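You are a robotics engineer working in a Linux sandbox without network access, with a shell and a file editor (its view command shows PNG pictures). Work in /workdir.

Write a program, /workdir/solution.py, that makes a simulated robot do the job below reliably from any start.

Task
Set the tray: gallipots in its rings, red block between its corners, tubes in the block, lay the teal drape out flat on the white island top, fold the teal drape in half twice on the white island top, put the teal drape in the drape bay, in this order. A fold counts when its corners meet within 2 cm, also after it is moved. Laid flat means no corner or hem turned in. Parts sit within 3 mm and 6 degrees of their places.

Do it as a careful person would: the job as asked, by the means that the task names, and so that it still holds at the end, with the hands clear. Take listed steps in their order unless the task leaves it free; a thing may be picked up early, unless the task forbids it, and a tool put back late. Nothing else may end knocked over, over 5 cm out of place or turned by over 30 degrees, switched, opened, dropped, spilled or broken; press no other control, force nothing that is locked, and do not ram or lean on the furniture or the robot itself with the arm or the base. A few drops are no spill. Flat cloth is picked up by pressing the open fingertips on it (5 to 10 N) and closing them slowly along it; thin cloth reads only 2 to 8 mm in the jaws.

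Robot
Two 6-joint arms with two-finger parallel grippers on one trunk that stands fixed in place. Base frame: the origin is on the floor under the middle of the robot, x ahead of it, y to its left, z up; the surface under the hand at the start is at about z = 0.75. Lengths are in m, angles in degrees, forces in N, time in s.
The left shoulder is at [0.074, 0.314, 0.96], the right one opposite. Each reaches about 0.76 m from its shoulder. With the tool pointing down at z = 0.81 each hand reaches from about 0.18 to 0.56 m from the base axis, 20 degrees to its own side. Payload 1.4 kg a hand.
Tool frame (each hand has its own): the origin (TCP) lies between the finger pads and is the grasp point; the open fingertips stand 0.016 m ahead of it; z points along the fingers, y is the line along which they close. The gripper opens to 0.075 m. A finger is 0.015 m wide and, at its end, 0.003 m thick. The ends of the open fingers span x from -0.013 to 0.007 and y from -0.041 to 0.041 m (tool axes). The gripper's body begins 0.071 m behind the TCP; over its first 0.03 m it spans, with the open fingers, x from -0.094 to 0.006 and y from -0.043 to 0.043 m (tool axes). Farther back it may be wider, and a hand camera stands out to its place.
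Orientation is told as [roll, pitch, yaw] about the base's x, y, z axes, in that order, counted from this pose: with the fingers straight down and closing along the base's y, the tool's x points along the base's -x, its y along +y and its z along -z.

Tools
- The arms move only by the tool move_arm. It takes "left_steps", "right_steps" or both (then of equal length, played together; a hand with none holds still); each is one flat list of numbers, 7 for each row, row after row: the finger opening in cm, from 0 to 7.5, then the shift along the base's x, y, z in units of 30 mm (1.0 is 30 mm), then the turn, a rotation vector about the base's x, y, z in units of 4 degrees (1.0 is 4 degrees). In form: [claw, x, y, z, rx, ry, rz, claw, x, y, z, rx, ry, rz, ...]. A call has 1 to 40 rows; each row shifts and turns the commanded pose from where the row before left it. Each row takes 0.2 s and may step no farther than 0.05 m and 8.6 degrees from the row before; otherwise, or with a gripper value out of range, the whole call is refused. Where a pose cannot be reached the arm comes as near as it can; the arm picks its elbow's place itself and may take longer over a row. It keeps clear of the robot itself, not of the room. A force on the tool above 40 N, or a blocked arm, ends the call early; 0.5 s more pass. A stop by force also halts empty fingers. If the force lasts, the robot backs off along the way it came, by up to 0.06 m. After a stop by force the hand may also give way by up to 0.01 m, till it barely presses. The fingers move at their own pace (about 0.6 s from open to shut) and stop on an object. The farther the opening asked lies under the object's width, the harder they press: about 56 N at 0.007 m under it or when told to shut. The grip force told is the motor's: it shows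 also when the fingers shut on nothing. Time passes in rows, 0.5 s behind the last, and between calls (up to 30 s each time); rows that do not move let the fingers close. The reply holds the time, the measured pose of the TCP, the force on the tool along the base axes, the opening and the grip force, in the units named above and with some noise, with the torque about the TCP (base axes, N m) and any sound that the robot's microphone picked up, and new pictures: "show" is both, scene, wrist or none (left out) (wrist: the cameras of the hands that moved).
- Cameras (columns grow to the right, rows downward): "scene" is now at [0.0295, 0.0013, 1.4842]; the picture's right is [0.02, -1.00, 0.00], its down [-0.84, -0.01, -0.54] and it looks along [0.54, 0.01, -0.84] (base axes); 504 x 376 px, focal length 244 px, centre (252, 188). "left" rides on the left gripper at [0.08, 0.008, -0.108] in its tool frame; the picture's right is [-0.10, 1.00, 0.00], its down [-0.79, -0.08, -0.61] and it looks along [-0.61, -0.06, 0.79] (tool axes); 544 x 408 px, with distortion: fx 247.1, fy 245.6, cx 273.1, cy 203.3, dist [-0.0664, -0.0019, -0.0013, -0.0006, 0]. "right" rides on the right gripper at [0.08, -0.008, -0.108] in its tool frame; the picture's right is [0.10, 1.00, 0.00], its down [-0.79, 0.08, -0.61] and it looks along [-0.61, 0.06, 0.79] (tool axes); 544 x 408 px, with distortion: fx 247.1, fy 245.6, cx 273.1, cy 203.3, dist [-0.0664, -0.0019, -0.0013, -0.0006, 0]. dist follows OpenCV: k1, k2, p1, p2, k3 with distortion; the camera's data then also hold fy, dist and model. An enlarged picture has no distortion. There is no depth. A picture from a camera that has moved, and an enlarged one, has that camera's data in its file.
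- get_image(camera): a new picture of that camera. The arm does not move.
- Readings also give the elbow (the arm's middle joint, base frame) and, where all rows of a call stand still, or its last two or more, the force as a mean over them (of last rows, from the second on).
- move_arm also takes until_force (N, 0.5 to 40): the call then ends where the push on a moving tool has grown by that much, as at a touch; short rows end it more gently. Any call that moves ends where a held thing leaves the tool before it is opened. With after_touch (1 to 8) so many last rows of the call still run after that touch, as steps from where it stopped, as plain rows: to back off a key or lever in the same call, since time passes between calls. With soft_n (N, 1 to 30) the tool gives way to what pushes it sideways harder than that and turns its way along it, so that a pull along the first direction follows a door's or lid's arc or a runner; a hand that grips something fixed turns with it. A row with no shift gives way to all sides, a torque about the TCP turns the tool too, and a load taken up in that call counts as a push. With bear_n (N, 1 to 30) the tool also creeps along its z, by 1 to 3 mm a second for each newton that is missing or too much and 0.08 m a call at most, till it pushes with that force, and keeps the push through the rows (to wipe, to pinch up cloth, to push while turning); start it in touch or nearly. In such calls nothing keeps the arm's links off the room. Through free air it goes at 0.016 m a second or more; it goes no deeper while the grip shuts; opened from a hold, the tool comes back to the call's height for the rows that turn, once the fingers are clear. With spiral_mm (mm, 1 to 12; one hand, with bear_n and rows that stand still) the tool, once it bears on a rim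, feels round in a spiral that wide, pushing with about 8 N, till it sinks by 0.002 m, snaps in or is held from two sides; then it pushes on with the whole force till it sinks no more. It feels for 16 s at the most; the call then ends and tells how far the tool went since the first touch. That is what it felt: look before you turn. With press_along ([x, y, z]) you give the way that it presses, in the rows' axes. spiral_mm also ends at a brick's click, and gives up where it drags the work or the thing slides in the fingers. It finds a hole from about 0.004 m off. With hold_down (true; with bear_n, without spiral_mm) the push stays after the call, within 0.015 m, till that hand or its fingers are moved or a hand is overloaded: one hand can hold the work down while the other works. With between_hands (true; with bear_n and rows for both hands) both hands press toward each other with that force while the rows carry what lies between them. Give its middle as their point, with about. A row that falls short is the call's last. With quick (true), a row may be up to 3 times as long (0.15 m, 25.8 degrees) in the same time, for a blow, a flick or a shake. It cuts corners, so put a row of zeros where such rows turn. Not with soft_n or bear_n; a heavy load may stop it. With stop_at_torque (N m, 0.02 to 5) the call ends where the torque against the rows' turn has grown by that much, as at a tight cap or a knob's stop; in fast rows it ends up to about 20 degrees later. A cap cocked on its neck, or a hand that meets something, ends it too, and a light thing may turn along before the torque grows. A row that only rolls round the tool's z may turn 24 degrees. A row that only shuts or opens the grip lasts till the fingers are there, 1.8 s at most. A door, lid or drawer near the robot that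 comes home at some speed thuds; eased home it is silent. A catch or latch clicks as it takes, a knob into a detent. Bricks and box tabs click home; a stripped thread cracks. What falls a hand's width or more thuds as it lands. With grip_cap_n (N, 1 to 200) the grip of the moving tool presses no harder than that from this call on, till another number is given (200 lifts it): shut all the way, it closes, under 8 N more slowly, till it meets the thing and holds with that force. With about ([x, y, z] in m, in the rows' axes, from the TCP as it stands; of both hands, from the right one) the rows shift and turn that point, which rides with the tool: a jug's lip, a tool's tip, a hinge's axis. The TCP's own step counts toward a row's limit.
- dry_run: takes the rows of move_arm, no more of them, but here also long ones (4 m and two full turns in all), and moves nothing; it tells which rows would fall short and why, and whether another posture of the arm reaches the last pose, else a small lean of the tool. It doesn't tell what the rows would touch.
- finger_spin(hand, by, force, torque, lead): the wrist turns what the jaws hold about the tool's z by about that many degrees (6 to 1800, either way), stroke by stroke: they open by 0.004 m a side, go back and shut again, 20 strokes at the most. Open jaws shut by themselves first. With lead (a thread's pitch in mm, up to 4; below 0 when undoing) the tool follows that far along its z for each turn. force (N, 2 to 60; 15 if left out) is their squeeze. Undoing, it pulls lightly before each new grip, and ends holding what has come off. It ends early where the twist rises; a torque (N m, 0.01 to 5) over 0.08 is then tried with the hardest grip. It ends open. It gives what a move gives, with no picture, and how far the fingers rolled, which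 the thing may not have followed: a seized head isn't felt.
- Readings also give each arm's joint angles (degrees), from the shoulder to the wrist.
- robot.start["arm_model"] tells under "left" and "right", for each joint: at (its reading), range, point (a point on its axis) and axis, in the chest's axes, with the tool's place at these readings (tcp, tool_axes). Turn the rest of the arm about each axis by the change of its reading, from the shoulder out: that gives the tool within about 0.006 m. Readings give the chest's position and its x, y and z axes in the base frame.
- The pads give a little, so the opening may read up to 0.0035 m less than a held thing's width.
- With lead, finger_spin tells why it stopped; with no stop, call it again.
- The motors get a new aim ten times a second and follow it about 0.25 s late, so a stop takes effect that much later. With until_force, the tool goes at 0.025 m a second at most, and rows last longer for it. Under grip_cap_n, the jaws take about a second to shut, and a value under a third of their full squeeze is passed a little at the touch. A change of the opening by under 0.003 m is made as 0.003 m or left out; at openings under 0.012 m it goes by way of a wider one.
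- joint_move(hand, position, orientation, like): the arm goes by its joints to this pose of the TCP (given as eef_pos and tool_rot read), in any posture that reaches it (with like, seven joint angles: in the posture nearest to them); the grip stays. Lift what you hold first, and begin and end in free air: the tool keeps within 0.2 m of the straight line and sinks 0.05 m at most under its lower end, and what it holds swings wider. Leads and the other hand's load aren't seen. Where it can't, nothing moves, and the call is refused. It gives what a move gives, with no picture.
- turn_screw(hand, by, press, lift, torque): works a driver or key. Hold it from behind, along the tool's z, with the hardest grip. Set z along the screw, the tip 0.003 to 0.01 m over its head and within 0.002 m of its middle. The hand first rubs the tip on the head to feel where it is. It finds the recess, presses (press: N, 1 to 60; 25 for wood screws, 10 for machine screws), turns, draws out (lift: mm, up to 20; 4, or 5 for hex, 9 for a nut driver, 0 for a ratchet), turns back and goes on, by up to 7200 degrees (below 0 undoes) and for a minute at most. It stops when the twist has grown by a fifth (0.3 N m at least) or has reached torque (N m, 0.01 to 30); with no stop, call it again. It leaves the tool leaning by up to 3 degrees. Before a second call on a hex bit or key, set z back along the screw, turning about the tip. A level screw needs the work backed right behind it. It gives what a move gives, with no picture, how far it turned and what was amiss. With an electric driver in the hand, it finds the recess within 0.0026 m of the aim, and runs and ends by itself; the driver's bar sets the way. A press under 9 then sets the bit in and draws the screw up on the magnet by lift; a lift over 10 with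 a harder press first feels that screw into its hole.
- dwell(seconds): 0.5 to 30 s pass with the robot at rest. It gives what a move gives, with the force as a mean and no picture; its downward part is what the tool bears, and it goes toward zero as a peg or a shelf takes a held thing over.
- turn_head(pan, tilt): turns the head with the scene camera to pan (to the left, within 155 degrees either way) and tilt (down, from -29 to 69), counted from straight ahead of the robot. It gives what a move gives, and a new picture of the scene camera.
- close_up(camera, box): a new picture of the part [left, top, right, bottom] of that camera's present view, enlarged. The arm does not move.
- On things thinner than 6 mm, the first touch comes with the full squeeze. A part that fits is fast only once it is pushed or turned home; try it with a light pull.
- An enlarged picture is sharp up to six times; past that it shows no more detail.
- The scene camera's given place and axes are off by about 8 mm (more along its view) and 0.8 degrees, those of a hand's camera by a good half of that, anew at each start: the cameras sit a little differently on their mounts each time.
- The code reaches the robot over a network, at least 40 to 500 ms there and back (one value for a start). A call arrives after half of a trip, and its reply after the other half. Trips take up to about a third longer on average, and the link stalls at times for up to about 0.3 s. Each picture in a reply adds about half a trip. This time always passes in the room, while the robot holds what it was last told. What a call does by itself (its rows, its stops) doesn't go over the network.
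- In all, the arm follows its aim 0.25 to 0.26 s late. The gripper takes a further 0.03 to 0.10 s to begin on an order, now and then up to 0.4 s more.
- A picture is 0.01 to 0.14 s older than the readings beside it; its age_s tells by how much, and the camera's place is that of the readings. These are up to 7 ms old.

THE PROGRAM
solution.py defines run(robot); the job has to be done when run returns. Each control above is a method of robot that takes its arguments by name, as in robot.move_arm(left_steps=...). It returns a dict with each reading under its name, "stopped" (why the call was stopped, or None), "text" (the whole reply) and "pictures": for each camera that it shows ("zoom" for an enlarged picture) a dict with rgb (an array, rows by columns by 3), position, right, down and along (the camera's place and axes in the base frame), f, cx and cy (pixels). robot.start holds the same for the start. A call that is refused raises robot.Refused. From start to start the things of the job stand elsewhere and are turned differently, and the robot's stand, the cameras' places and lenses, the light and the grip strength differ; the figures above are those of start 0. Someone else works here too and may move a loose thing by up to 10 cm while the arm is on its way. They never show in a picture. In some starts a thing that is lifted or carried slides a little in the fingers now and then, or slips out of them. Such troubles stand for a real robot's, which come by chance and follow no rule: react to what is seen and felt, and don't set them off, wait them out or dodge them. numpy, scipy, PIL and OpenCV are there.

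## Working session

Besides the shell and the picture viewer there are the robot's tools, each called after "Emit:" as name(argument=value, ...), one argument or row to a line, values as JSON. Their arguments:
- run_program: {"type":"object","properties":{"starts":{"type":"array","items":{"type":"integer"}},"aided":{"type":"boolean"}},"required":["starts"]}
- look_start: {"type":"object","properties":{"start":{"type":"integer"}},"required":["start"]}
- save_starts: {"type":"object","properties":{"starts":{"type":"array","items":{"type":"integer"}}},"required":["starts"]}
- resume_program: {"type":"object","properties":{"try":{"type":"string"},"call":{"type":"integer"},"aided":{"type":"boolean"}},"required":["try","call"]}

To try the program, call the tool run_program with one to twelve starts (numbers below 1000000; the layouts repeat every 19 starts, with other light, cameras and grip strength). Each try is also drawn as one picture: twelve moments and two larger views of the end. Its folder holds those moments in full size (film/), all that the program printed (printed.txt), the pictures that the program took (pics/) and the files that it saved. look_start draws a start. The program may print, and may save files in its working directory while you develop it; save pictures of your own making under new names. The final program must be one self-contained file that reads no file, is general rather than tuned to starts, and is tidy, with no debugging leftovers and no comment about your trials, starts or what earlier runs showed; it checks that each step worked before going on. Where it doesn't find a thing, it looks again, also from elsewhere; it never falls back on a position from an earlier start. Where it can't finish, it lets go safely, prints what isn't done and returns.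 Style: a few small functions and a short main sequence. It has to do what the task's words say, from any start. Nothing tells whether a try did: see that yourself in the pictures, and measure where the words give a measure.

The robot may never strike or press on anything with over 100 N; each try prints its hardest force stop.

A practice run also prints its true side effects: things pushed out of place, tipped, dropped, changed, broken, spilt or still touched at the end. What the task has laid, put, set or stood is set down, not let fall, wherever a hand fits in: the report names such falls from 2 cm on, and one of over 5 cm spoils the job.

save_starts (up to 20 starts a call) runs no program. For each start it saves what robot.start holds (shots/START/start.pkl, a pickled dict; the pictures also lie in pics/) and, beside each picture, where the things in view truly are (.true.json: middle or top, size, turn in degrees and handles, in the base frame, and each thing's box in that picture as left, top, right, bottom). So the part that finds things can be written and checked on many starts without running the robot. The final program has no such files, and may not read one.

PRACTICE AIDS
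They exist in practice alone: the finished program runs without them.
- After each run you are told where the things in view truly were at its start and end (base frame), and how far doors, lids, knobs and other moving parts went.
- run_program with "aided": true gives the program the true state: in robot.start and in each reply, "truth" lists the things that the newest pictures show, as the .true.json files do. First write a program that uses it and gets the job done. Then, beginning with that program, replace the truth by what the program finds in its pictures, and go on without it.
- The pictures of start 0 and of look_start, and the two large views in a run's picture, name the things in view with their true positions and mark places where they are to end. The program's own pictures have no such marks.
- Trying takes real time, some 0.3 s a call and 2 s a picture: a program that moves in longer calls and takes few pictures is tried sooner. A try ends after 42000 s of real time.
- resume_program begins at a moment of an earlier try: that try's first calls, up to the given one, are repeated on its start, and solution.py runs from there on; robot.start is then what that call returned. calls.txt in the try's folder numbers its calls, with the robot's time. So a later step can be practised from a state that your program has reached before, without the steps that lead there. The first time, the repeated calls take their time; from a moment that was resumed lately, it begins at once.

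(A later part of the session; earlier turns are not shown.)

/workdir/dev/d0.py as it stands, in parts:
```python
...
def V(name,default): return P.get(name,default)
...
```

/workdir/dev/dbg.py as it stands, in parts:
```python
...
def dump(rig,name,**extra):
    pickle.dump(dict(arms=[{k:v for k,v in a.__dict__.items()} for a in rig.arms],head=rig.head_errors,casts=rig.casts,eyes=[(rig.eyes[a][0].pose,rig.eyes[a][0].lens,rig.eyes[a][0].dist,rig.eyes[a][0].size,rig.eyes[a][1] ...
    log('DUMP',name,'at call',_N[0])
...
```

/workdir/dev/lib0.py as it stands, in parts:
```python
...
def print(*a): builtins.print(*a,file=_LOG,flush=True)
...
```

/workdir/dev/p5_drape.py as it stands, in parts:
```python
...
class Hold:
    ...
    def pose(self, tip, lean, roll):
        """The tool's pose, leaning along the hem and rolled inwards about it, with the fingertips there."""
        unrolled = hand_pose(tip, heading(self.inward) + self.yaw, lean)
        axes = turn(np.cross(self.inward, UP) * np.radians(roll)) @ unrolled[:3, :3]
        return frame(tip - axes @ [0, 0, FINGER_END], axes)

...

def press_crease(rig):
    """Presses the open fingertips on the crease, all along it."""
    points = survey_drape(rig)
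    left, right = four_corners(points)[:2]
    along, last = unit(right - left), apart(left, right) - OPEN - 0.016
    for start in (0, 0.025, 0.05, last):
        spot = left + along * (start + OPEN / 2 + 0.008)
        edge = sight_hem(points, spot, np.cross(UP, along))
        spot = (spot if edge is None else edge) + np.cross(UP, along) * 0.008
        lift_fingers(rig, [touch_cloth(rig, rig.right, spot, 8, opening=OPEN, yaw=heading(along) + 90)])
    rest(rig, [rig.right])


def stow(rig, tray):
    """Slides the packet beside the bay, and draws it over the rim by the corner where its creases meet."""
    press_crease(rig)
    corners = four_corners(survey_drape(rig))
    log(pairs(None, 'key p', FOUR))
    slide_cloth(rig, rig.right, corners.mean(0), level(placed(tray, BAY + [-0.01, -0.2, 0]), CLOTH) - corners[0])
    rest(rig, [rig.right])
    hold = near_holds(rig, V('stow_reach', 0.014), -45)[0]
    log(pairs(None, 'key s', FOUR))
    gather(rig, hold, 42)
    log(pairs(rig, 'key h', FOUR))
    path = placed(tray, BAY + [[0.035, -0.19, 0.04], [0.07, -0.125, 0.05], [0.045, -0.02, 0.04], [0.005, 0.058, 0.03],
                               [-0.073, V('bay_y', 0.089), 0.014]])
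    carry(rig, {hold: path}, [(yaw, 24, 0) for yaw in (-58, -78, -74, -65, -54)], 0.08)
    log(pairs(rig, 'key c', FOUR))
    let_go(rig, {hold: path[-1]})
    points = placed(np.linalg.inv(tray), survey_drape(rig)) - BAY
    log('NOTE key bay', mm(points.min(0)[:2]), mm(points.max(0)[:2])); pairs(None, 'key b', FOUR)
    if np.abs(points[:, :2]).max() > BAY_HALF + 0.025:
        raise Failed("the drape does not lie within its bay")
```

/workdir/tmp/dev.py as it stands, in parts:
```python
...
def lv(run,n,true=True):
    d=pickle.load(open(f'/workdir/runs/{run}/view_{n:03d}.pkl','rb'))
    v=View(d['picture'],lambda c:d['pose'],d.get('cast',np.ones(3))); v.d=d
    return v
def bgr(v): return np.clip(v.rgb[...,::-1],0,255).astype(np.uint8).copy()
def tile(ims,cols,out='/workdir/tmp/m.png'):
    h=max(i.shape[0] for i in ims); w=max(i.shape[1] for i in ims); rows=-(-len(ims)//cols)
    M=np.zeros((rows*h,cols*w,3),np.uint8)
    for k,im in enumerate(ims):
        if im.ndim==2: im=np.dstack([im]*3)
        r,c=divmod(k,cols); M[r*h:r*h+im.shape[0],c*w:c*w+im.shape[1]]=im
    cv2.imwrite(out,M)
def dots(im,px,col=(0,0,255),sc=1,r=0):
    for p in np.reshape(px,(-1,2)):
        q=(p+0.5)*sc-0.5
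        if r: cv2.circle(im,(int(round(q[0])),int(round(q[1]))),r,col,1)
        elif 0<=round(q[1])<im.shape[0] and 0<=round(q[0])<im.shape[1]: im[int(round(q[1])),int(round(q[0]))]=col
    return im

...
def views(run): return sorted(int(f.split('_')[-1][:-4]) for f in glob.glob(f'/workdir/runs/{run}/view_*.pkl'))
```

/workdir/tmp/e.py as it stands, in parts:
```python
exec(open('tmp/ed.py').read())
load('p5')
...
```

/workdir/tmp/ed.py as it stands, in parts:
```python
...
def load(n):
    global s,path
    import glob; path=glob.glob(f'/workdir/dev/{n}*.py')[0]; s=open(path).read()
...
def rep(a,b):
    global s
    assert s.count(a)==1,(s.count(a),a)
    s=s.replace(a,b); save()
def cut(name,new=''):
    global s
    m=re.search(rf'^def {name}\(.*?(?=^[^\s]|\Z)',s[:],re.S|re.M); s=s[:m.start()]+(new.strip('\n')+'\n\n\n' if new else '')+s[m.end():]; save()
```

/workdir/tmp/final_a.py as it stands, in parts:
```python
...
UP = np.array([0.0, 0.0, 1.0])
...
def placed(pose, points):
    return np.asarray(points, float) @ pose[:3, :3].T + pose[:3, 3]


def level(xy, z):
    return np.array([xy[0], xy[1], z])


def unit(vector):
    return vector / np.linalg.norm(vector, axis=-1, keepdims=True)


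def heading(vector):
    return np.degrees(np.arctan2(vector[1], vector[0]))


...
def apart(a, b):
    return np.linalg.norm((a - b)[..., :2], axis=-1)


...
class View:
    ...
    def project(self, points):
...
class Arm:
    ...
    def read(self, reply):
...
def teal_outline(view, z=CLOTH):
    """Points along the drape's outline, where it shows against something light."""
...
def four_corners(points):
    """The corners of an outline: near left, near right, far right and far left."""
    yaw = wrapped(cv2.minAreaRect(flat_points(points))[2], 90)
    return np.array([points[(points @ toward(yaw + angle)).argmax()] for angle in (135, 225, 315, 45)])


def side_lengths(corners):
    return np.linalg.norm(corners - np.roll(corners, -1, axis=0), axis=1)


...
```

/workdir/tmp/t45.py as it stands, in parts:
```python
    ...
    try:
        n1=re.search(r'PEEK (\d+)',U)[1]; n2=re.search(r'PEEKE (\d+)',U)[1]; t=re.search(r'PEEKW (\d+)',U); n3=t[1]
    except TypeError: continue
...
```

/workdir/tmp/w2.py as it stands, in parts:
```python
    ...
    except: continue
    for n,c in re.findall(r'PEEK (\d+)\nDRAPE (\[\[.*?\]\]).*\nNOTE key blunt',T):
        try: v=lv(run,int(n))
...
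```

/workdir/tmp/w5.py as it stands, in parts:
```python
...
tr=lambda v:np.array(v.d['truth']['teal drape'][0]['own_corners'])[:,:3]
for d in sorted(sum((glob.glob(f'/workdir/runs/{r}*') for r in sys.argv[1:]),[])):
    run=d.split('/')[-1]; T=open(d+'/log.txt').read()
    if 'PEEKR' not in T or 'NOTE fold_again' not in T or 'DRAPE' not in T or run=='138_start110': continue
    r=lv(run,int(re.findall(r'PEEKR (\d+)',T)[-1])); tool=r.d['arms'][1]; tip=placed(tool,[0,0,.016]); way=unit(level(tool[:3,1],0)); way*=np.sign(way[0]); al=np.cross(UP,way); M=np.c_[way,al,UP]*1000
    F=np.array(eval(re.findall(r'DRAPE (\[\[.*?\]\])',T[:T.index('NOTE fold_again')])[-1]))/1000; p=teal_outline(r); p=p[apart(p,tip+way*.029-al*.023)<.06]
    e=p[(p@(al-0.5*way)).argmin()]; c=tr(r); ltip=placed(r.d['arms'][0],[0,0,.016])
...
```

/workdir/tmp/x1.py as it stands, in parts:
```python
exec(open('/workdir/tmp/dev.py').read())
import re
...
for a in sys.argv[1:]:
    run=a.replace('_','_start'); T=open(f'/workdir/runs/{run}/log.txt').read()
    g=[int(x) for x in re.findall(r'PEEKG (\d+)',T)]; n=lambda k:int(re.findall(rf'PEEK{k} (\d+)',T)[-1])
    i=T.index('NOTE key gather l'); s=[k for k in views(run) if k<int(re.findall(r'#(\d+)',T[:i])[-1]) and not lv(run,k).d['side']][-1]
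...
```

```bash
cd /workdir && cat tmp/ed.py && python3 - <<'E'
exec(open('tmp/ed.py').read())
load('p5')
cut('press_crease','')
rep("    press_crease(rig)\n","")
rep("V('bay_y', 0.089)","V('bay_y', 0.094)")
E
grep -n "press_crease\|bay_y" dev/p5_drape.py; sed -n 572,584p dev/p5_drape.py; ls runs | awk -F_ '{print $1}' | uniq -c | tail -22; grep -n "NOTE\|PEEK" runs/156_start191/log.txt | sed -n '/NOTE turned/,$p' | cut -c1-220
```

```text
import re
def load(n):
    global s,path
    import glob; path=glob.glob(f'/workdir/dev/{n}*.py')[0]; s=open(path).read()
def save(): open(path,'w').write(s)
def rep(a,b):
    global s
    assert s.count(a)==1,(s.count(a),a)
    s=s.replace(a,b); save()
def cut(name,new=''):
    global s
    m=re.search(rf'^def {name}\(.*?(?=^[^\s]|\Z)',s[:],re.S|re.M); s=s[:m.start()]+(new.strip('\n')+'\n\n\n' if new else '')+s[m.end():]; save()
586:                               [-0.073, V('bay_y', 0.094), 0.014]])
    check_size(rig, DRAPE[::-1] / 2, 0.032, "the corners of the second fold do not meet")


def stow(rig, tray):
    """Slides the packet beside the bay, and draws it over the rim by the corner where its creases meet."""
    corners = four_corners(survey_drape(rig))
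    log(pairs(None, 'key p', FOUR))
    slide_cloth(rig, rig.right, corners.mean(0), level(placed(tray, BAY + [-0.01, -0.2, 0]), CLOTH) - corners[0])
    rest(rig, [rig.right])
    hold = near_holds(rig, V('stow_reach', 0.014), -45)[0]
    log(pairs(None, 'key s', FOUR))
    gather(rig, hold, 42)
    log(pairs(rig, 'key h', FOUR))
      1 135
      1 136
     12 137
     12 138
      1 139
     12 140
      1 141
      1 142
      1 143
     12 144
      1 145
      1 146
      1 147
     12 148
      1 149
      1 150
      1 151
      1 152
     12 153
      6 154
      1 155
     12 156
528:NOTE turned [[3, 1, 20], [11, -11, 14]] max 20
542:NOTE size [-12.  16.   1.   4.] 15
551:NOTE key gather l 0.0037 lean 30 [16. 16.]
557:PEEK 322
558:NOTE trace r (6, 54) [391, -288]
563:NOTE trace in [168, 44, 26] (24, 54)
566:PEEKB 328
567:NOTE key hem -5
570:PEEKS 330
572:PEEKD 331
575:PEEKE 333
578:PEEKC 335
581:NOTE key traced r 0.0024
583:PEEKW 338
586:NOTE t [[2, 1, 19], [4, -6, -2]] max 19
590:NOTE release [([422, -148, 771], 'took', [16, 16], 'z', [0.33, -0.44, -0.84], 'y', [0.78, 0.63, -0.02])]
596:NOTE g [[3, 1, 20], [1, -3, -11]] max 20
600:PEEK 348
601:NOTE trace l (24, 54) [391, -148]
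606:NOTE trace in [132, 43, 42] (36, 54)
609:PEEKB 354
610:NOTE key hem 13
611:NOTE key clearance 0.027
614:PEEKS 356
616:PEEKD 357
619:PEEKE 359
622:PEEKC 361
625:NOTE key traced l 0.0024
627:PEEKW 364
630:NOTE t [[3, 1, 20], [0, -3, -11]] max 20
631:NOTE key reach [38, 187, 105]
634:NOTE free right None
636:NOTE free left None
638:PEEKG 369
641:NOTE free right None
643:NOTE free left ([8, -8], [32, 185])
645:PEEKG 373
648:NOTE free right ([-20, -11], [-3, -12])
650:NOTE free left ([2, -1], [34, 184])
652:PEEKG 377
664:NOTE free right ([-1, -5], [-9, -10])
666:NOTE free left ([-1, -2], [31, 182])
668:PEEKG 390
671:NOTE key home [-5, -5]
674:NOTE key home [-2, -4]
677:NOTE key home [-2, -1]
683:PEEKM 400
685:PEEKR 401
686:NOTE release [([432, -170, 770], 'took', [14, 38], 'z', [0.03, -0.6, -0.8], 'y', [0.99, -0.1, 0.11]), ([414, -306, 769], 'took', [14, 23], 'z', [-0.32, 0.44, -0.84], 'y', [-0.91, 0.09, 0.4])]
692:PEEKZ 406
695:NOTE size [ 8. -6. -1. 16.] 14
696:PEEK 408
698:NOTE fold_again [[3, -8, 1], [2, -29, 0], [6, -18, 4]] max 29
703:NOTE key p [[3, -8, 1], [2, -29, 0], [6, -18, 4]] max 29
715:NOTE key s [[3, -8, 1], [3, -28, 0], [7, -18, 4]] max 28
726:NOTE key gather l 0.0026 lean 42 [15. 14.]
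730:NOTE key h [[3, -8, 1], [4, -27, 0], [7, -17, 4]] max 27
734:NOTE key c [[4, -5, 2], [16, -22, 0], [6, -15, 6]] max 27
739:NOTE release [([416, 271, 767], 'took', [14, 14], 'z', [0.12, -0.39, -0.91], 'y', [0.96, 0.3, 0.0])]
745:NOTE key bay [-97, -114] [109, 117]
747:NOTE key b [[4, -5, 2], [16, -22, 0], [6, -16, 6]] max 27
750:PEEK 444
752:NOTE stow [[4, -5, 2], [16, -22, 0], [6, -16, 6]] max 27
```

```bash
cd /workdir && cat tmp/dev.py; cat dev/dbg.py | head -90
```

```text
import sys,glob,pickle,numpy as np,cv2
np.set_printoptions(precision=4,suppress=True,linewidth=200)
src=''.join(open(f).read() for f in sorted(glob.glob('/workdir/dev/p[0-9]_*.py')))
exec(compile(src,'sol','exec'),globals())
def lv(run,n,true=True):
    d=pickle.load(open(f'/workdir/runs/{run}/view_{n:03d}.pkl','rb'))
    v=View(d['picture'],lambda c:d['pose'],d.get('cast',np.ones(3))); v.d=d
    return v
def bgr(v): return np.clip(v.rgb[...,::-1],0,255).astype(np.uint8).copy()
def tile(ims,cols,out='/workdir/tmp/m.png'):
    h=max(i.shape[0] for i in ims); w=max(i.shape[1] for i in ims); rows=-(-len(ims)//cols)
    M=np.zeros((rows*h,cols*w,3),np.uint8)
    for k,im in enumerate(ims):
        if im.ndim==2: im=np.dstack([im]*3)
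        r,c=divmod(k,cols); M[r*h:r*h+im.shape[0],c*w:c*w+im.shape[1]]=im
    cv2.imwrite(out,M)
def dots(im,px,col=(0,0,255),sc=1,r=0):
    for p in np.reshape(px,(-1,2)):
        q=(p+0.5)*sc-0.5
        if r: cv2.circle(im,(int(round(q[0])),int(round(q[1]))),r,col,1)
        elif 0<=round(q[1])<im.shape[0] and 0<=round(q[0])<im.shape[1]: im[int(round(q[1])),int(round(q[0]))]=col
    return im

def mkarm(d):
    d=dict(obstacles=np.zeros((0,4)))|d
    a=Arm.__new__(Arm); a.__dict__.update(d); return a
def arm_of(v): return mkarm(v.d['state'][0 if v.d['side']=='left' else 1])
def views(run): return sorted(int(f.split('_')[-1][:-4]) for f in glob.glob(f'/workdir/runs/{run}/view_*.pkl'))

# ---- development only
import builtins, pickle, time, sys
np.set_printoptions(precision=4,suppress=True,linewidth=200)
_LOG=open("log.txt","w")
def log(*a):
    if a[0] is not None: builtins.print(*a,file=_LOG,flush=True)
QUALITY=[]
def quality(spare): QUALITY[:] = np.round(spare).astype(int).tolist()
TRUTH={}
_call=Rig.call
_N=[0]
_T=[time.process_time()]
def call(self,tool,**kw):
    cpu=time.process_time()-_T[0]
    r=_call(self,tool,**kw); _N[0]+=1; _T[0]=time.process_time()
    if r.get('truth'):
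        names={t['name'] for t in r['truth']}
        for n in names: TRUTH[n]=[t for t in r['truth'] if t['name']==n]
    s=f"#{_N[0]} {tool} t={r.get('time')}"+(f" cpu={cpu:.1f}" if cpu>1 else '')
    for a in self.arms:
        if a.side+'_steps' in kw:
            e=''
            if hasattr(a,'goal'): e='err '+str(((a.forward(a.angles)[0]-a.forward(a.goal)[0])[:3,3]*1000).round(1))+str(np.degrees(a.angles-a.goal).round(1))
            s+=f" | {a.side[0]} n={len(kw[a.side+'_steps'])//7} at {a.point} {e} F{a.force} w={a.width} g={r[a.side+'_grasp_force']}"
    s+=' '+str({k:v for k,v in kw.items() if not k.endswith('_steps')} or '')
    extra=[l for l in r['text'].split('\n') if not l.startswith(('time','left_','right_','chest','head','left joints','right joints')) and 'times; it has' not in l]
    log(s,*extra)
    return r
Rig.call=call
_view=Rig.view
VIEWS=[]
def view(self,picture,arm=None):
    v=_view(self,picture,arm); v.n=_N[0]
    pickle.dump(dict(n=_N[0],picture={k:x for k,x in picture.items()},pose=v.pose,side=arm and arm.side,tool=arm.pose if arm else None,width=arm.width if arm else None,arms=[a.pose for a in self.arms],state=[{k:x for k,x in a.__dict__.items()} for a in self.arms],head=self.head_errors,cast=self.casts[arm.side if arm else 'scene'],truth=dict(TRUTH)),open(f'view_{_N[0]:03d}.pkl','wb'))
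    return v
Rig.view=view
def dump(rig,name,**extra):
    pickle.dump(dict(arms=[{k:v for k,v in a.__dict__.items()} for a in rig.arms],head=rig.head_errors,casts=rig.casts,eyes=[(rig.eyes[a][0].pose,rig.eyes[a][0].lens,rig.eyes[a][0].dist,rig.eyes[a][0].size,rig.eyes[a][1]) for a in rig.arms],n=_N[0],**extra),open(name+'.pkl','wb'))
    log('DUMP',name,'at call',_N[0])
def drape_truth(rig):
    t=TRUTH.get('teal drape')
    if t: log('DRAPE',{k:v for k,v in t[0].items() if k not in('name','corners')}); return np.array(t[0]['own_corners'])

def restore(robot):
    import base64
    sts=[pickle.loads(base64.b64decode(x)) for x in STATE]
    st=min(sts,key=lambda st:sum(np.abs(np.radians(robot.start[d['side']+'_joint angles'])[JOINTS]-d['angles']).sum() for d in st['arms'])+abs(st['time']-robot.start['time'])*(0.01 if st['time'] else 0))
    rig=Rig.__new__(Rig); rig.robot=robot; rig.arms=[]
    for d in st['arms']:
        a=Arm.__new__(Arm); a.obstacles=np.zeros((0,4)); a.__dict__.update(d); rig.arms.append(a)
    rig.left,rig.right=rig.arms; rig.head_errors=st['head']; _N[0]=st['n']
    rig.casts=st.get('casts') or {c:np.ones(3) for c in('scene','left','right')}
    rig.eyes={}
    for a,e in zip(rig.arms,st.get('eyes',[None,None])):
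        if e is None: rig.eyes[a]=(rig.look(a),a.pose); continue
        v=View.__new__(View); v.pose,v.lens,v.dist,v.size=e[:4]; rig.eyes[a]=(v,e[4])
    rig.look()
    return rig,st
def corners(rig=None):
    if not TRUTH: return np.zeros((4,3))
    if rig: rig.look()
    t=TRUTH['teal drape'][0]; c=np.array(t['own_corners'])
    log('DRAPE',(c[:,:3]*1000).round().astype(int).tolist(),{k:v for k,v in t.items() if k not in('name','corners','own_corners','box','centre','size')})
    return c
def snap(rig,pts=None):
    c=corners(rig) if pts is None else pts
    m=np.array(TRUTH['teal drape'][0]['centre']); pts=np.vstack([c,m])
    return rig.zoom(np.vstack([pts+[0.06,0.06,0],pts-[0.06,0.06,0]]))

_clear=Rig.clearance
def clearance(self,aims):
    c=_clear(self,aims)
    if c<0.03: log('NOTE key clearance',round(c,3))
    for a,L in aims.items():
        ob=min(ball_gap(a.hull(q+a.offsets),a.obstacles[a.obstacles[:,2]>TOP+0.015]) for q in L)
        if ob<0.004: log('NOTE key obstacle',a.side[0],round(ob,3),_N[0]+1)
    return c
Rig.clearance=clearance
def again(rig,hold,free):
    v=rig.look(hold.arm); log('PEEKF',v.n)
    c=sight_corner(teal_outline(v), free[hold], hold.along, -hold.inward, 0.03)
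    return None if c is None else mm((c-free[hold])[:2])
```

```bash
cd /workdir && cat > tmp/x2.py <<'E'
exec(open('/workdir/tmp/dev.py').read())
import re,warnings; warnings.simplefilter('ignore')
def log(*a): pass
X=[]; N=[]
tr=lambda v:np.array(v.d['truth']['teal drape'][0]['own_corners'])[:,:3]
for d in sorted(sum((glob.glob(f'/workdir/runs/{r}*') for r in sys.argv[1:]),[])):
    run=d.split('/')[-1]; T=open(d+'/log.txt').read()
    if 'PEEKR' not in T or 'NOTE fold_again' not in T or 'DRAPE' not in T or run=='138_start110': continue
    r=lv(run,int(re.findall(r'PEEKR (\d+)',T)[-1])); tool=r.d['arms'][1]; tip=placed(tool,[0,0,.016]); way=unit(level(tool[:3,1],0)); way*=np.sign(way[0]); al=np.cross(UP,way); M=np.c_[way,al,UP]*1000
    F=np.array(eval(re.findall(r'DRAPE (\[\[.*?\]\])',T[:T.index('NOTE fold_again')])[-1]))/1000; p=teal_outline(r); p=p[apart(p,tip+way*.029-al*.023)<.06]
    e=p[(p@(al-0.5*way)).argmin()]; c=tr(r); lt=r.d['arms'][0]; ltip=placed(lt,[0,0,.016])
    i=T.rindex('NOTE key gather l',0,T.index('NOTE fold_again')); s=[k for k in views(run) if k<int(re.findall(r'#(\d+)',T[:i])[-1])][::-1]; s=next(k for k in s if not lv(run,k).d['side']); sv=lv(run,s); c0=tr(sv)
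    sc=four_corners(teal_outline(sv)); sl=side_lengths(sc)*1000
    m=(F[1:3].mean(0)-F[[0,3]].mean(0))@M; res=m-(tip-e)@M
    rr=re.findall(r'key reach (\[.*\])',T); rr=eval(rr[-1]) if rr else [36,np.nan,np.nan]
    w=[int(x) for x in re.findall(r'PEEKW (\d+)',T)]; wv=lv(run,w[-1]); sp0=apart(*[placed(a,[0,0,.016]) for a in wv.d['arms']])*1000
    mx=max(np.linalg.norm(F[i]-F[j]) for i in range(4) for j in range(i))*1000
    z=lv(run,int(re.findall(r'PEEK (\d+)',T[:T.index('NOTE fold_again')])[-1])); zc=four_corners(teal_outline(z)); zl=side_lengths(zc)*1000
    x=dict(mx=mx,m_x=m[0],m_y=m[1],resy=res[1],lean=np.degrees(np.arcsin(tool[:3,2]@al)),Llean=-np.degrees(np.arcsin(lt[:3,2]@al)),way=heading(way),sp0=sp0,span=apart(ltip,tip)*1000,skew=(ltip-tip)@way*1000,reach=rr[0],near=sl[0],far=sl[2],eD=((e-c[3])@M)[1],BCtip=((c[1:3].mean(0)-tip)@M)[1],BCD=((c[1:3].mean(0)-c[3])@M)[1],BCDx=((c[1:3].mean(0)-c[3])@M)[0],BCz=(c[1:3].mean(0)-tip)[2]*1000,rel=((F[1:3]-c[1:3]).mean(0)@M)[1],Dmv=((F[3]-c[3])@M)[1],Dy=((c[3]-c0[3])@M)[1],ADy=((F[0]-F[3])@M)[1],BCy=((F[1]-F[2])@M)[1],BC0y=((c0[1]-c0[2])@M)[1],zn=zl[0],zf=zl[2],zl=zl[3],zr=zl[1],zw=heading(zc[3]-zc[0])-heading(way))
    X.append(list(x.values())); N.append(run.replace('start',''))
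X=np.array(X,float); pickle.dump((N,list(x),X),open('/workdir/tmp/x2.pkl','wb'))
print(' '*8+''.join(f'{k:>6}' for k in x))
for i in np.argsort(X[:,2]): print(f'{N[i]:8}'+''.join(f'{v:6.0f}' for v in X[i]))
print('mean    '+''.join(f'{v:6.1f}' for v in X.mean(0))); print('std     '+''.join(f'{v:6.1f}' for v in X.std(0))); print('corr    '+''.join(f'{v:6.2f}' for v in np.corrcoef(X.T)[2]))
E
python3 tmp/x2.py 144 148 156
```

```text
            mx   m_x   m_y  resy  lean Llean   way   sp0  span  skew reach  near   far    eD BCtip   BCD  BCDx   BCz   rel   Dmv    Dy   ADy   BCy  BC0y    zn    zf    zl    zr    zw
156_191     29     4   -19   -46    24    36    -5   105   138     5    38   187   200   -25   -18   -15   -14    30    -8     0   -13    -8   -11    -9   214   205   192   171   -15
148_173     21    -3   -16   -46    36    25    -2   123   136   -22    36   188   196   -20   -28   -18   -25    29    -1     0    26    -6    -4   -10   215   198   192   170    -3
144_157     19    -2   -15   -41    42    24    -3   115   133   -20    36   187   204   -17   -27   -19   -21    19     2     0    33    -4     4   -13   215   197   190   168    -0
156_194     18    -5   -14   -45    48    24    -3   100   119    11    45   190   198    -6   -41   -16   -23    16    -0     0     7    -5    -3    -8   213   194   185   171   -12
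156_188     23     9   -12   -41    36    24    -3   122   138    -2    36   189   198    -7   -33   -11   -23    33    -4    -1     3    -5   -10    -7   215   198   193   174    -9
156_186     16     2   -12   -35    24    42    -3   130   125    24    36   191   194    -9   -16    -2   -18    29   -12     0   -22    -4     2    -5   212   214   149   171    -3
144_163     17     1   -11   -39    42    24    -2   121   128   -16    36   191   192   -23   -18   -14   -23    28    -2     0    18   -10    -2   -10   212   194   191   177    -3
148_169     15    -5   -11   -38    42    24    -2   122   132   -23    36   189   201    -8   -36   -16   -24    27     3    -0     9    -6    -1    -6   214   193   187   173    -2
156_185     14    -2   -10   -34    24    37    -3   120   137     2    36   194   197     0   -28    -4   -24    31    -3     0    -7     5    -2    -7   208   196   183   170     2
144_168     23   -10    -7   -37    42    25    -7    92   118    -8    36   188   194   -28    -8    -6   -15     9    -3     0    31    -5    15    -9   213   215   156   179    -4
144_152     11     3    -6   -33    36    24    -4   117   143   -18    36   193   198   -15   -22   -11   -17    31     4     0    39     0    -5    -4   211   201   180   175     4
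148_171     10     1    -6   -32    30    30    -5   119   140   -20    36   190   198   -10   -22    -7   -19    29    -1    -1    21    -2    -4    -9   213   201   179   174     4
148_177     13     1    -5   -32    36    24    -4   117   137     2    36   187   200   -13   -17    -4   -22    27    -4     0    -5    -6     8   -10   212   195   193   172    -9
156_184     13    -5    -4   -32    36    31    -5   105   128   -15    37   187   202   -15   -25   -12   -24    20    11     4    11    -2     2   -11   214   183   181   174     4
144_160      9    -1    -3   -29    36    24    -4   119   140   -11    36   198   199   -11   -25   -10   -23    27     3     0    24    -6     0    -5   211   188   181   181    -4
148_170      7     0    -2   -30    36    24    -4   123   140   -16    36   191   196   -16   -15    -3   -25    25     1     0    14    -2     2    -6   211   194   186   175     7
148_174      8    -1    -2   -27    24    42     3   126   135   -16    36   198   205     0   -26    -1   -24    31     1     0    16     4    -4    -7   216   205   167   170    12
148_175     12     5    -1   -31    36    30    -1   123   133   -19    36   203   200    -9   -27    -7   -18    29     1     0    31    -9    -2   -10   216   192   184   175     2
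156_195     12     5    -1   -26    30    30    -3   129   140    -7    36   189   198   -11   -14    -1   -21    33    -2    -1    16    -2     1    -9   215   194   184   178     3
144_167     10     6    -1   -28    30    24    -6   127   143   -23    36   196   198   -12   -19    -4   -19    28     4     0    17     1    -2    -4   215   200   184   173    11
148_172      9     3    -1   -29    36    24    -1   123   134   -13    36   203   203   -17    -9     2   -17    32    -5     0     7    -6    -2   -11   215   196   189   178    -0
144_151      8    -1    -1   -27    36    24    -4   127   143   -30    36   188   198   -14   -20    -8   -25    23     6     0    46    -3     0   -12   215   192   191   172     4
144_165     10     0     0   -26    24    36    -2   112   134    -5    36   204   204   -14    -9     2   -17    33    -6     0    14    -8    -6   -12   212   197   189   179    -2
144_161     15     9     0   -26    30    30    -2   118   141   -17    36   190   199   -13   -15    -2   -20    32     1     0    15    -1    -7    -8   215   199   187   178     4
148_176      9    -0     1   -26    30    30    -5   122   134    -3    36   191   201    -9   -14     5   -18    29    -6    -1     1    -3     5   -10   210   191   174   181    -2
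144_162     17     9     3   -26    24    42    -2   117   138   -31    36   205   199   -23    -9    -2   -15    34     2     1    33   -10    -6   -15   215   195   185   180     5
148_180      9     3     4   -20    24    36    -4   118   138   -13    42   206   199   -10   -12     3   -22    31    -0     0   -13    -4    -4    -7   215   192   177   177    -1
148_178     14     4     4   -24    36    25    -3   134   136   -14    36   193   195   -19    -1     8   -16    29    -5     0     7    -4     9    -7   210   184   188   170    -2
156_183     16     5     7   -17    24    42    -1   125   135   -18    36   204   205     2   -21     5   -17    30    -2     0    25    -8    -9   -10   215   196   185   176     1
156_182     19     6     7   -20    30    36    -2   121   135     4    36   191   202    -8   -17     3   -19    28    -2     0     6   -11     4    -8   214   204   165   170    -6
144_166     13     8     7   -19    24    36    -3   127   142   -35    36   198   195     0   -26    -0   -22    31     7     0    46     0     3    -4   214   191   184   173    14
144_164     23     8    10   -16    30    36    -2   124   128   -22    36   193   195    -3   -21     2   -19    26     4     0    34    -8     4    -6   211   196   183   168     4
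156_193     27     2    18   -13    25    48     6   120   133   -24    36   200   206     5   -19    16   -25    29    13     8    32     7    11     7   220   199   173   173     7
mean      14.8   1.8  -3.0 -30.0  32.2  30.7  -2.8 119.6 135.0 -12.4  36.5 193.7 199.1 -11.5 -20.0  -4.5 -20.4  27.8  -0.1   0.3  15.9  -3.9  -0.3  -7.9 213.6 196.6 182.1 174.1   0.3
std        5.7   4.5   8.1   8.5   6.7   7.1   2.4   8.5   6.1  12.4   1.8   5.9   3.5   7.8   8.3   8.1   3.3   5.2   5.0   1.5  16.6   4.2   5.8   3.8   2.4   6.7  10.2   3.6   6.5
corr     -0.16  0.42  1.00  0.97 -0.45  0.48  0.44  0.36  0.20 -0.41 -0.19  0.57  0.23  0.46  0.42  0.87  0.06  0.25  0.41  0.41  0.33  0.15  0.33  0.37  0.24 -0.24 -0.19  0.19  0.54
```

```bash
cd /workdir && cat > tmp/x3.py <<'E'
exec(open('/workdir/tmp/dev.py').read())
import re
def log(*a): pass
ims=[]
def crop(v,p,half,size=320):
    q=v.project(p[None])[0]; r=np.linalg.norm(v.project((p+v.pose[:3,0]*half)[None])[0]-q); s=size/2/r
    A=np.array([[s,0,size/2-s*q[0]],[0,s,size/2-s*q[1]]]); return cv2.warpAffine(bgr(v),A,(size,size),flags=cv2.INTER_CUBIC),lambda P:v.project(np.atleast_2d(P))@A[:,:2].T+A[:,2]
for a in sys.argv[1:]:
    run=a.replace('_','_start'); T=open(f'/workdir/runs/{run}/log.txt').read()
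    g=[int(x) for x in re.findall(r'PEEKG (\d+)',T)]; n=lambda k:int(re.findall(rf'PEEK{k} (\d+)',T)[-1])
    for k in ([g[0],g[-1]] if g else [n('M')]*2)+[n('M'),n('R'),n('Z')]:
        v=lv(run,k); tool=(v if k!=n('Z') else lv(run,n('R'))).d['arms'][1]; tip=placed(tool,[0,0,.016]); im,pr=crop(v,tip,0.06)
        c=np.array(v.d['truth']['teal drape'][0]['own_corners'])[:,:3]
        for p,col in zip(c,[(0,0,255),(0,255,255),(255,0,255),(255,0,0)]): dots(im,pr(p),col,r=3)
        dots(im,pr(tip),(255,255,255),r=2)
        cv2.putText(im,f'{a}#{k}',(3,12),0,0.42,(0,0,255)); ims.append(im)
tile(ims,5)
E
python3 tmp/x3.py 156_191 148_173 156_194 156_195 156_193
```

```text
(no output)
```

View /workdir/tmp/m.png

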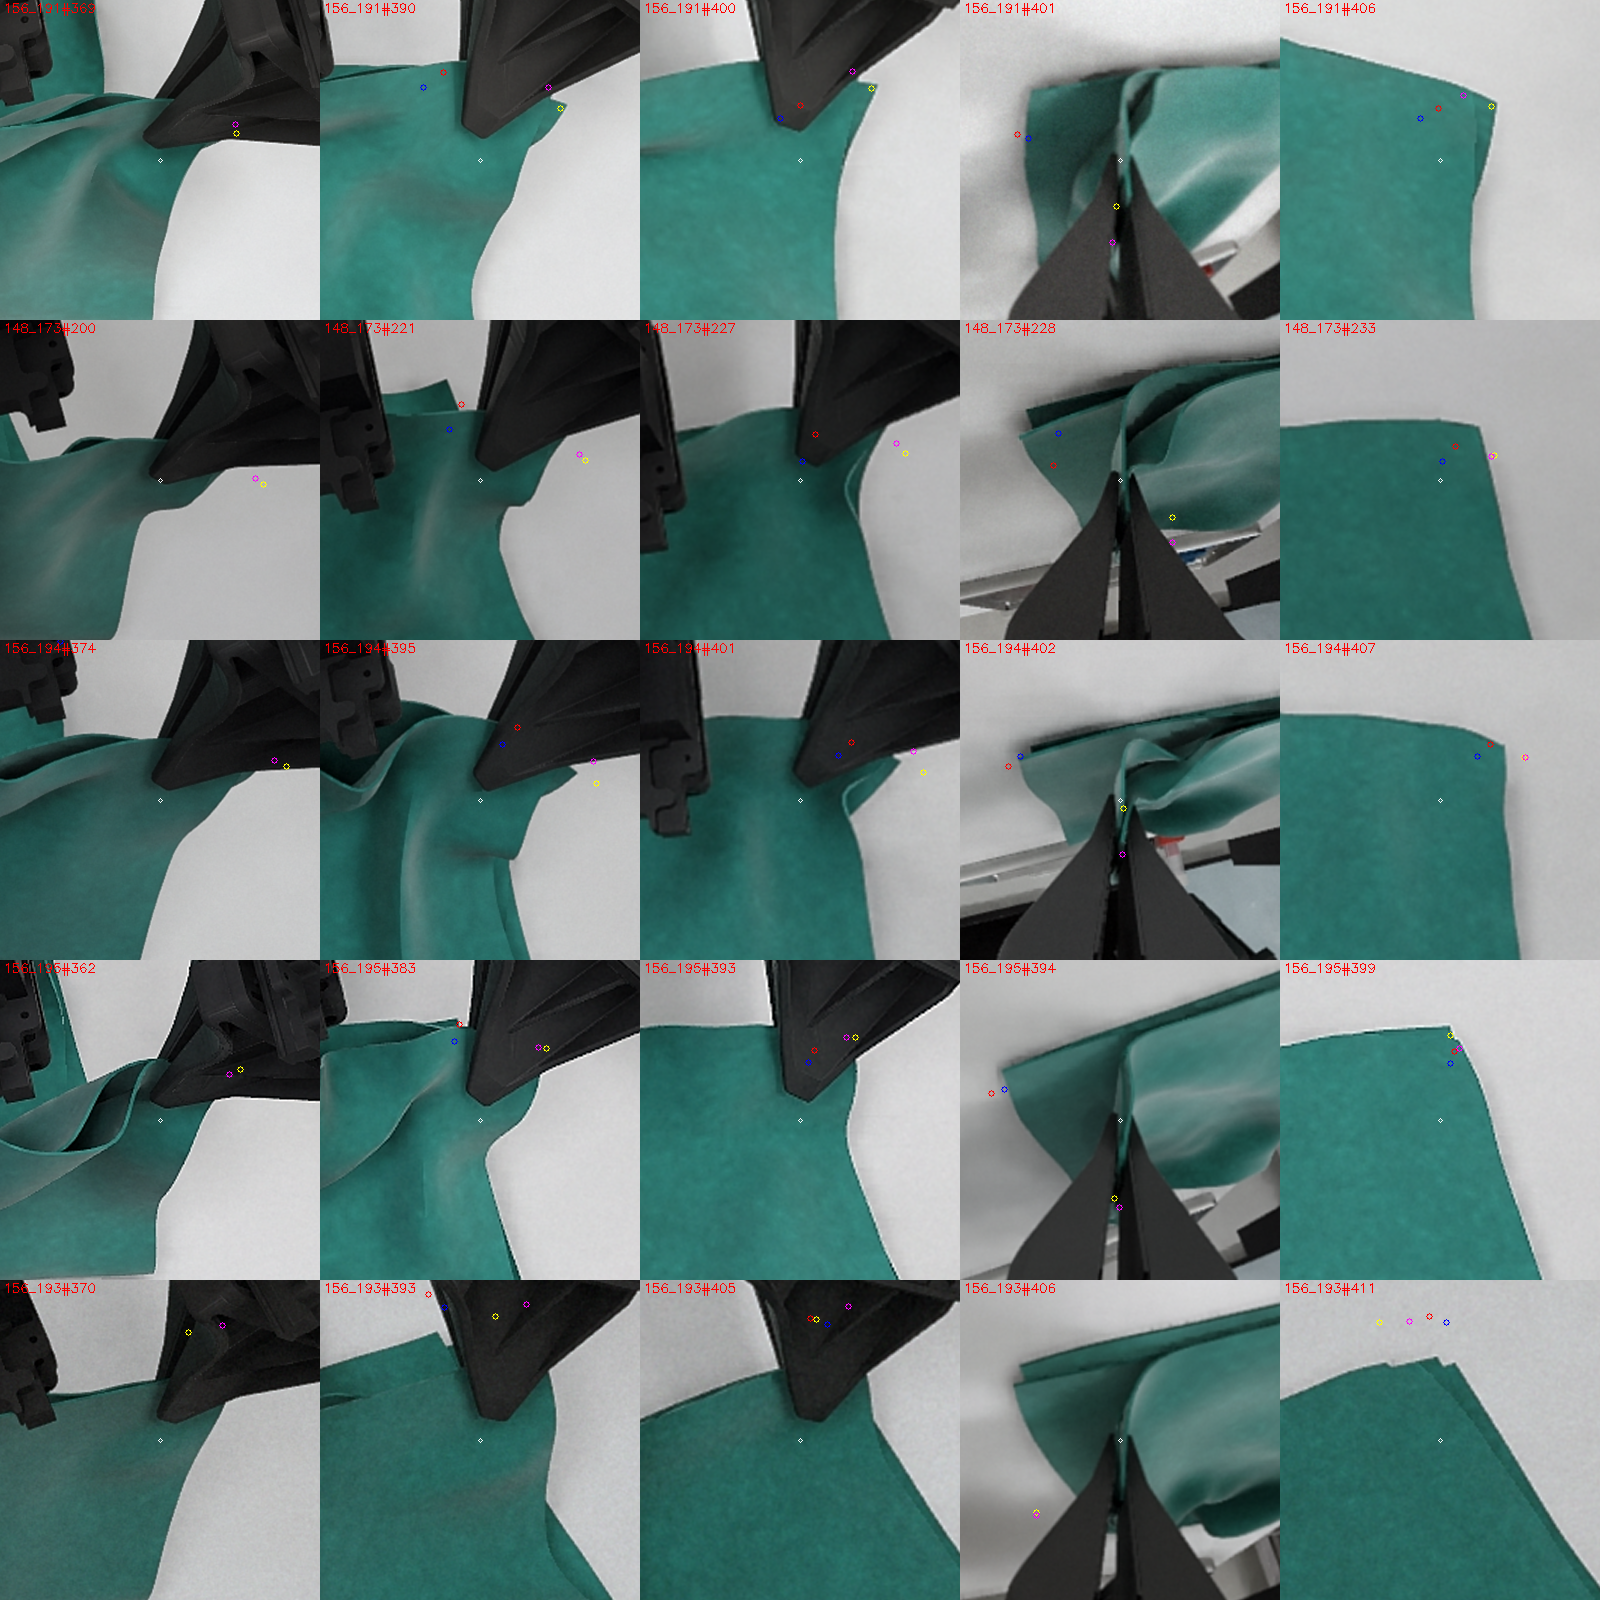

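```bash
cd /workdir && cat > tmp/x4.py <<'E'
exec(open('/workdir/tmp/dev.py').read())
import re
def log(*a): pass
ims=[]
for a in sys.argv[1:]:
    run=a.replace('_','_start'); T=open(f'/workdir/runs/{run}/log.txt').read()
    i=T.rindex('NOTE key traced r'); n=lambda k:int(re.findall(rf'PEEK{k} (\d+)',T[:i])[-1]); vs=views(run)
    f=[k for k in vs if k<n('B')][-1]; w=int(re.findall(r'PEEKW (\d+)',T[i:])[0]); h=int(re.findall(r'PEEK (\d+)',T[i:])[0])
    for k in (f,n('C'),w,h):
        v=lv(run,k); im=cv2.resize(bgr(v),(480,360),interpolation=cv2.INTER_AREA)
        cv2.putText(im,f'{a}#{k}',(3,12),0,0.42,(0,0,255)); ims.append(im)
tile(ims,4)
E
python3 tmp/x4.py 156_191 148_173 156_194 156_195 156_193
```

```text
(no output)
```

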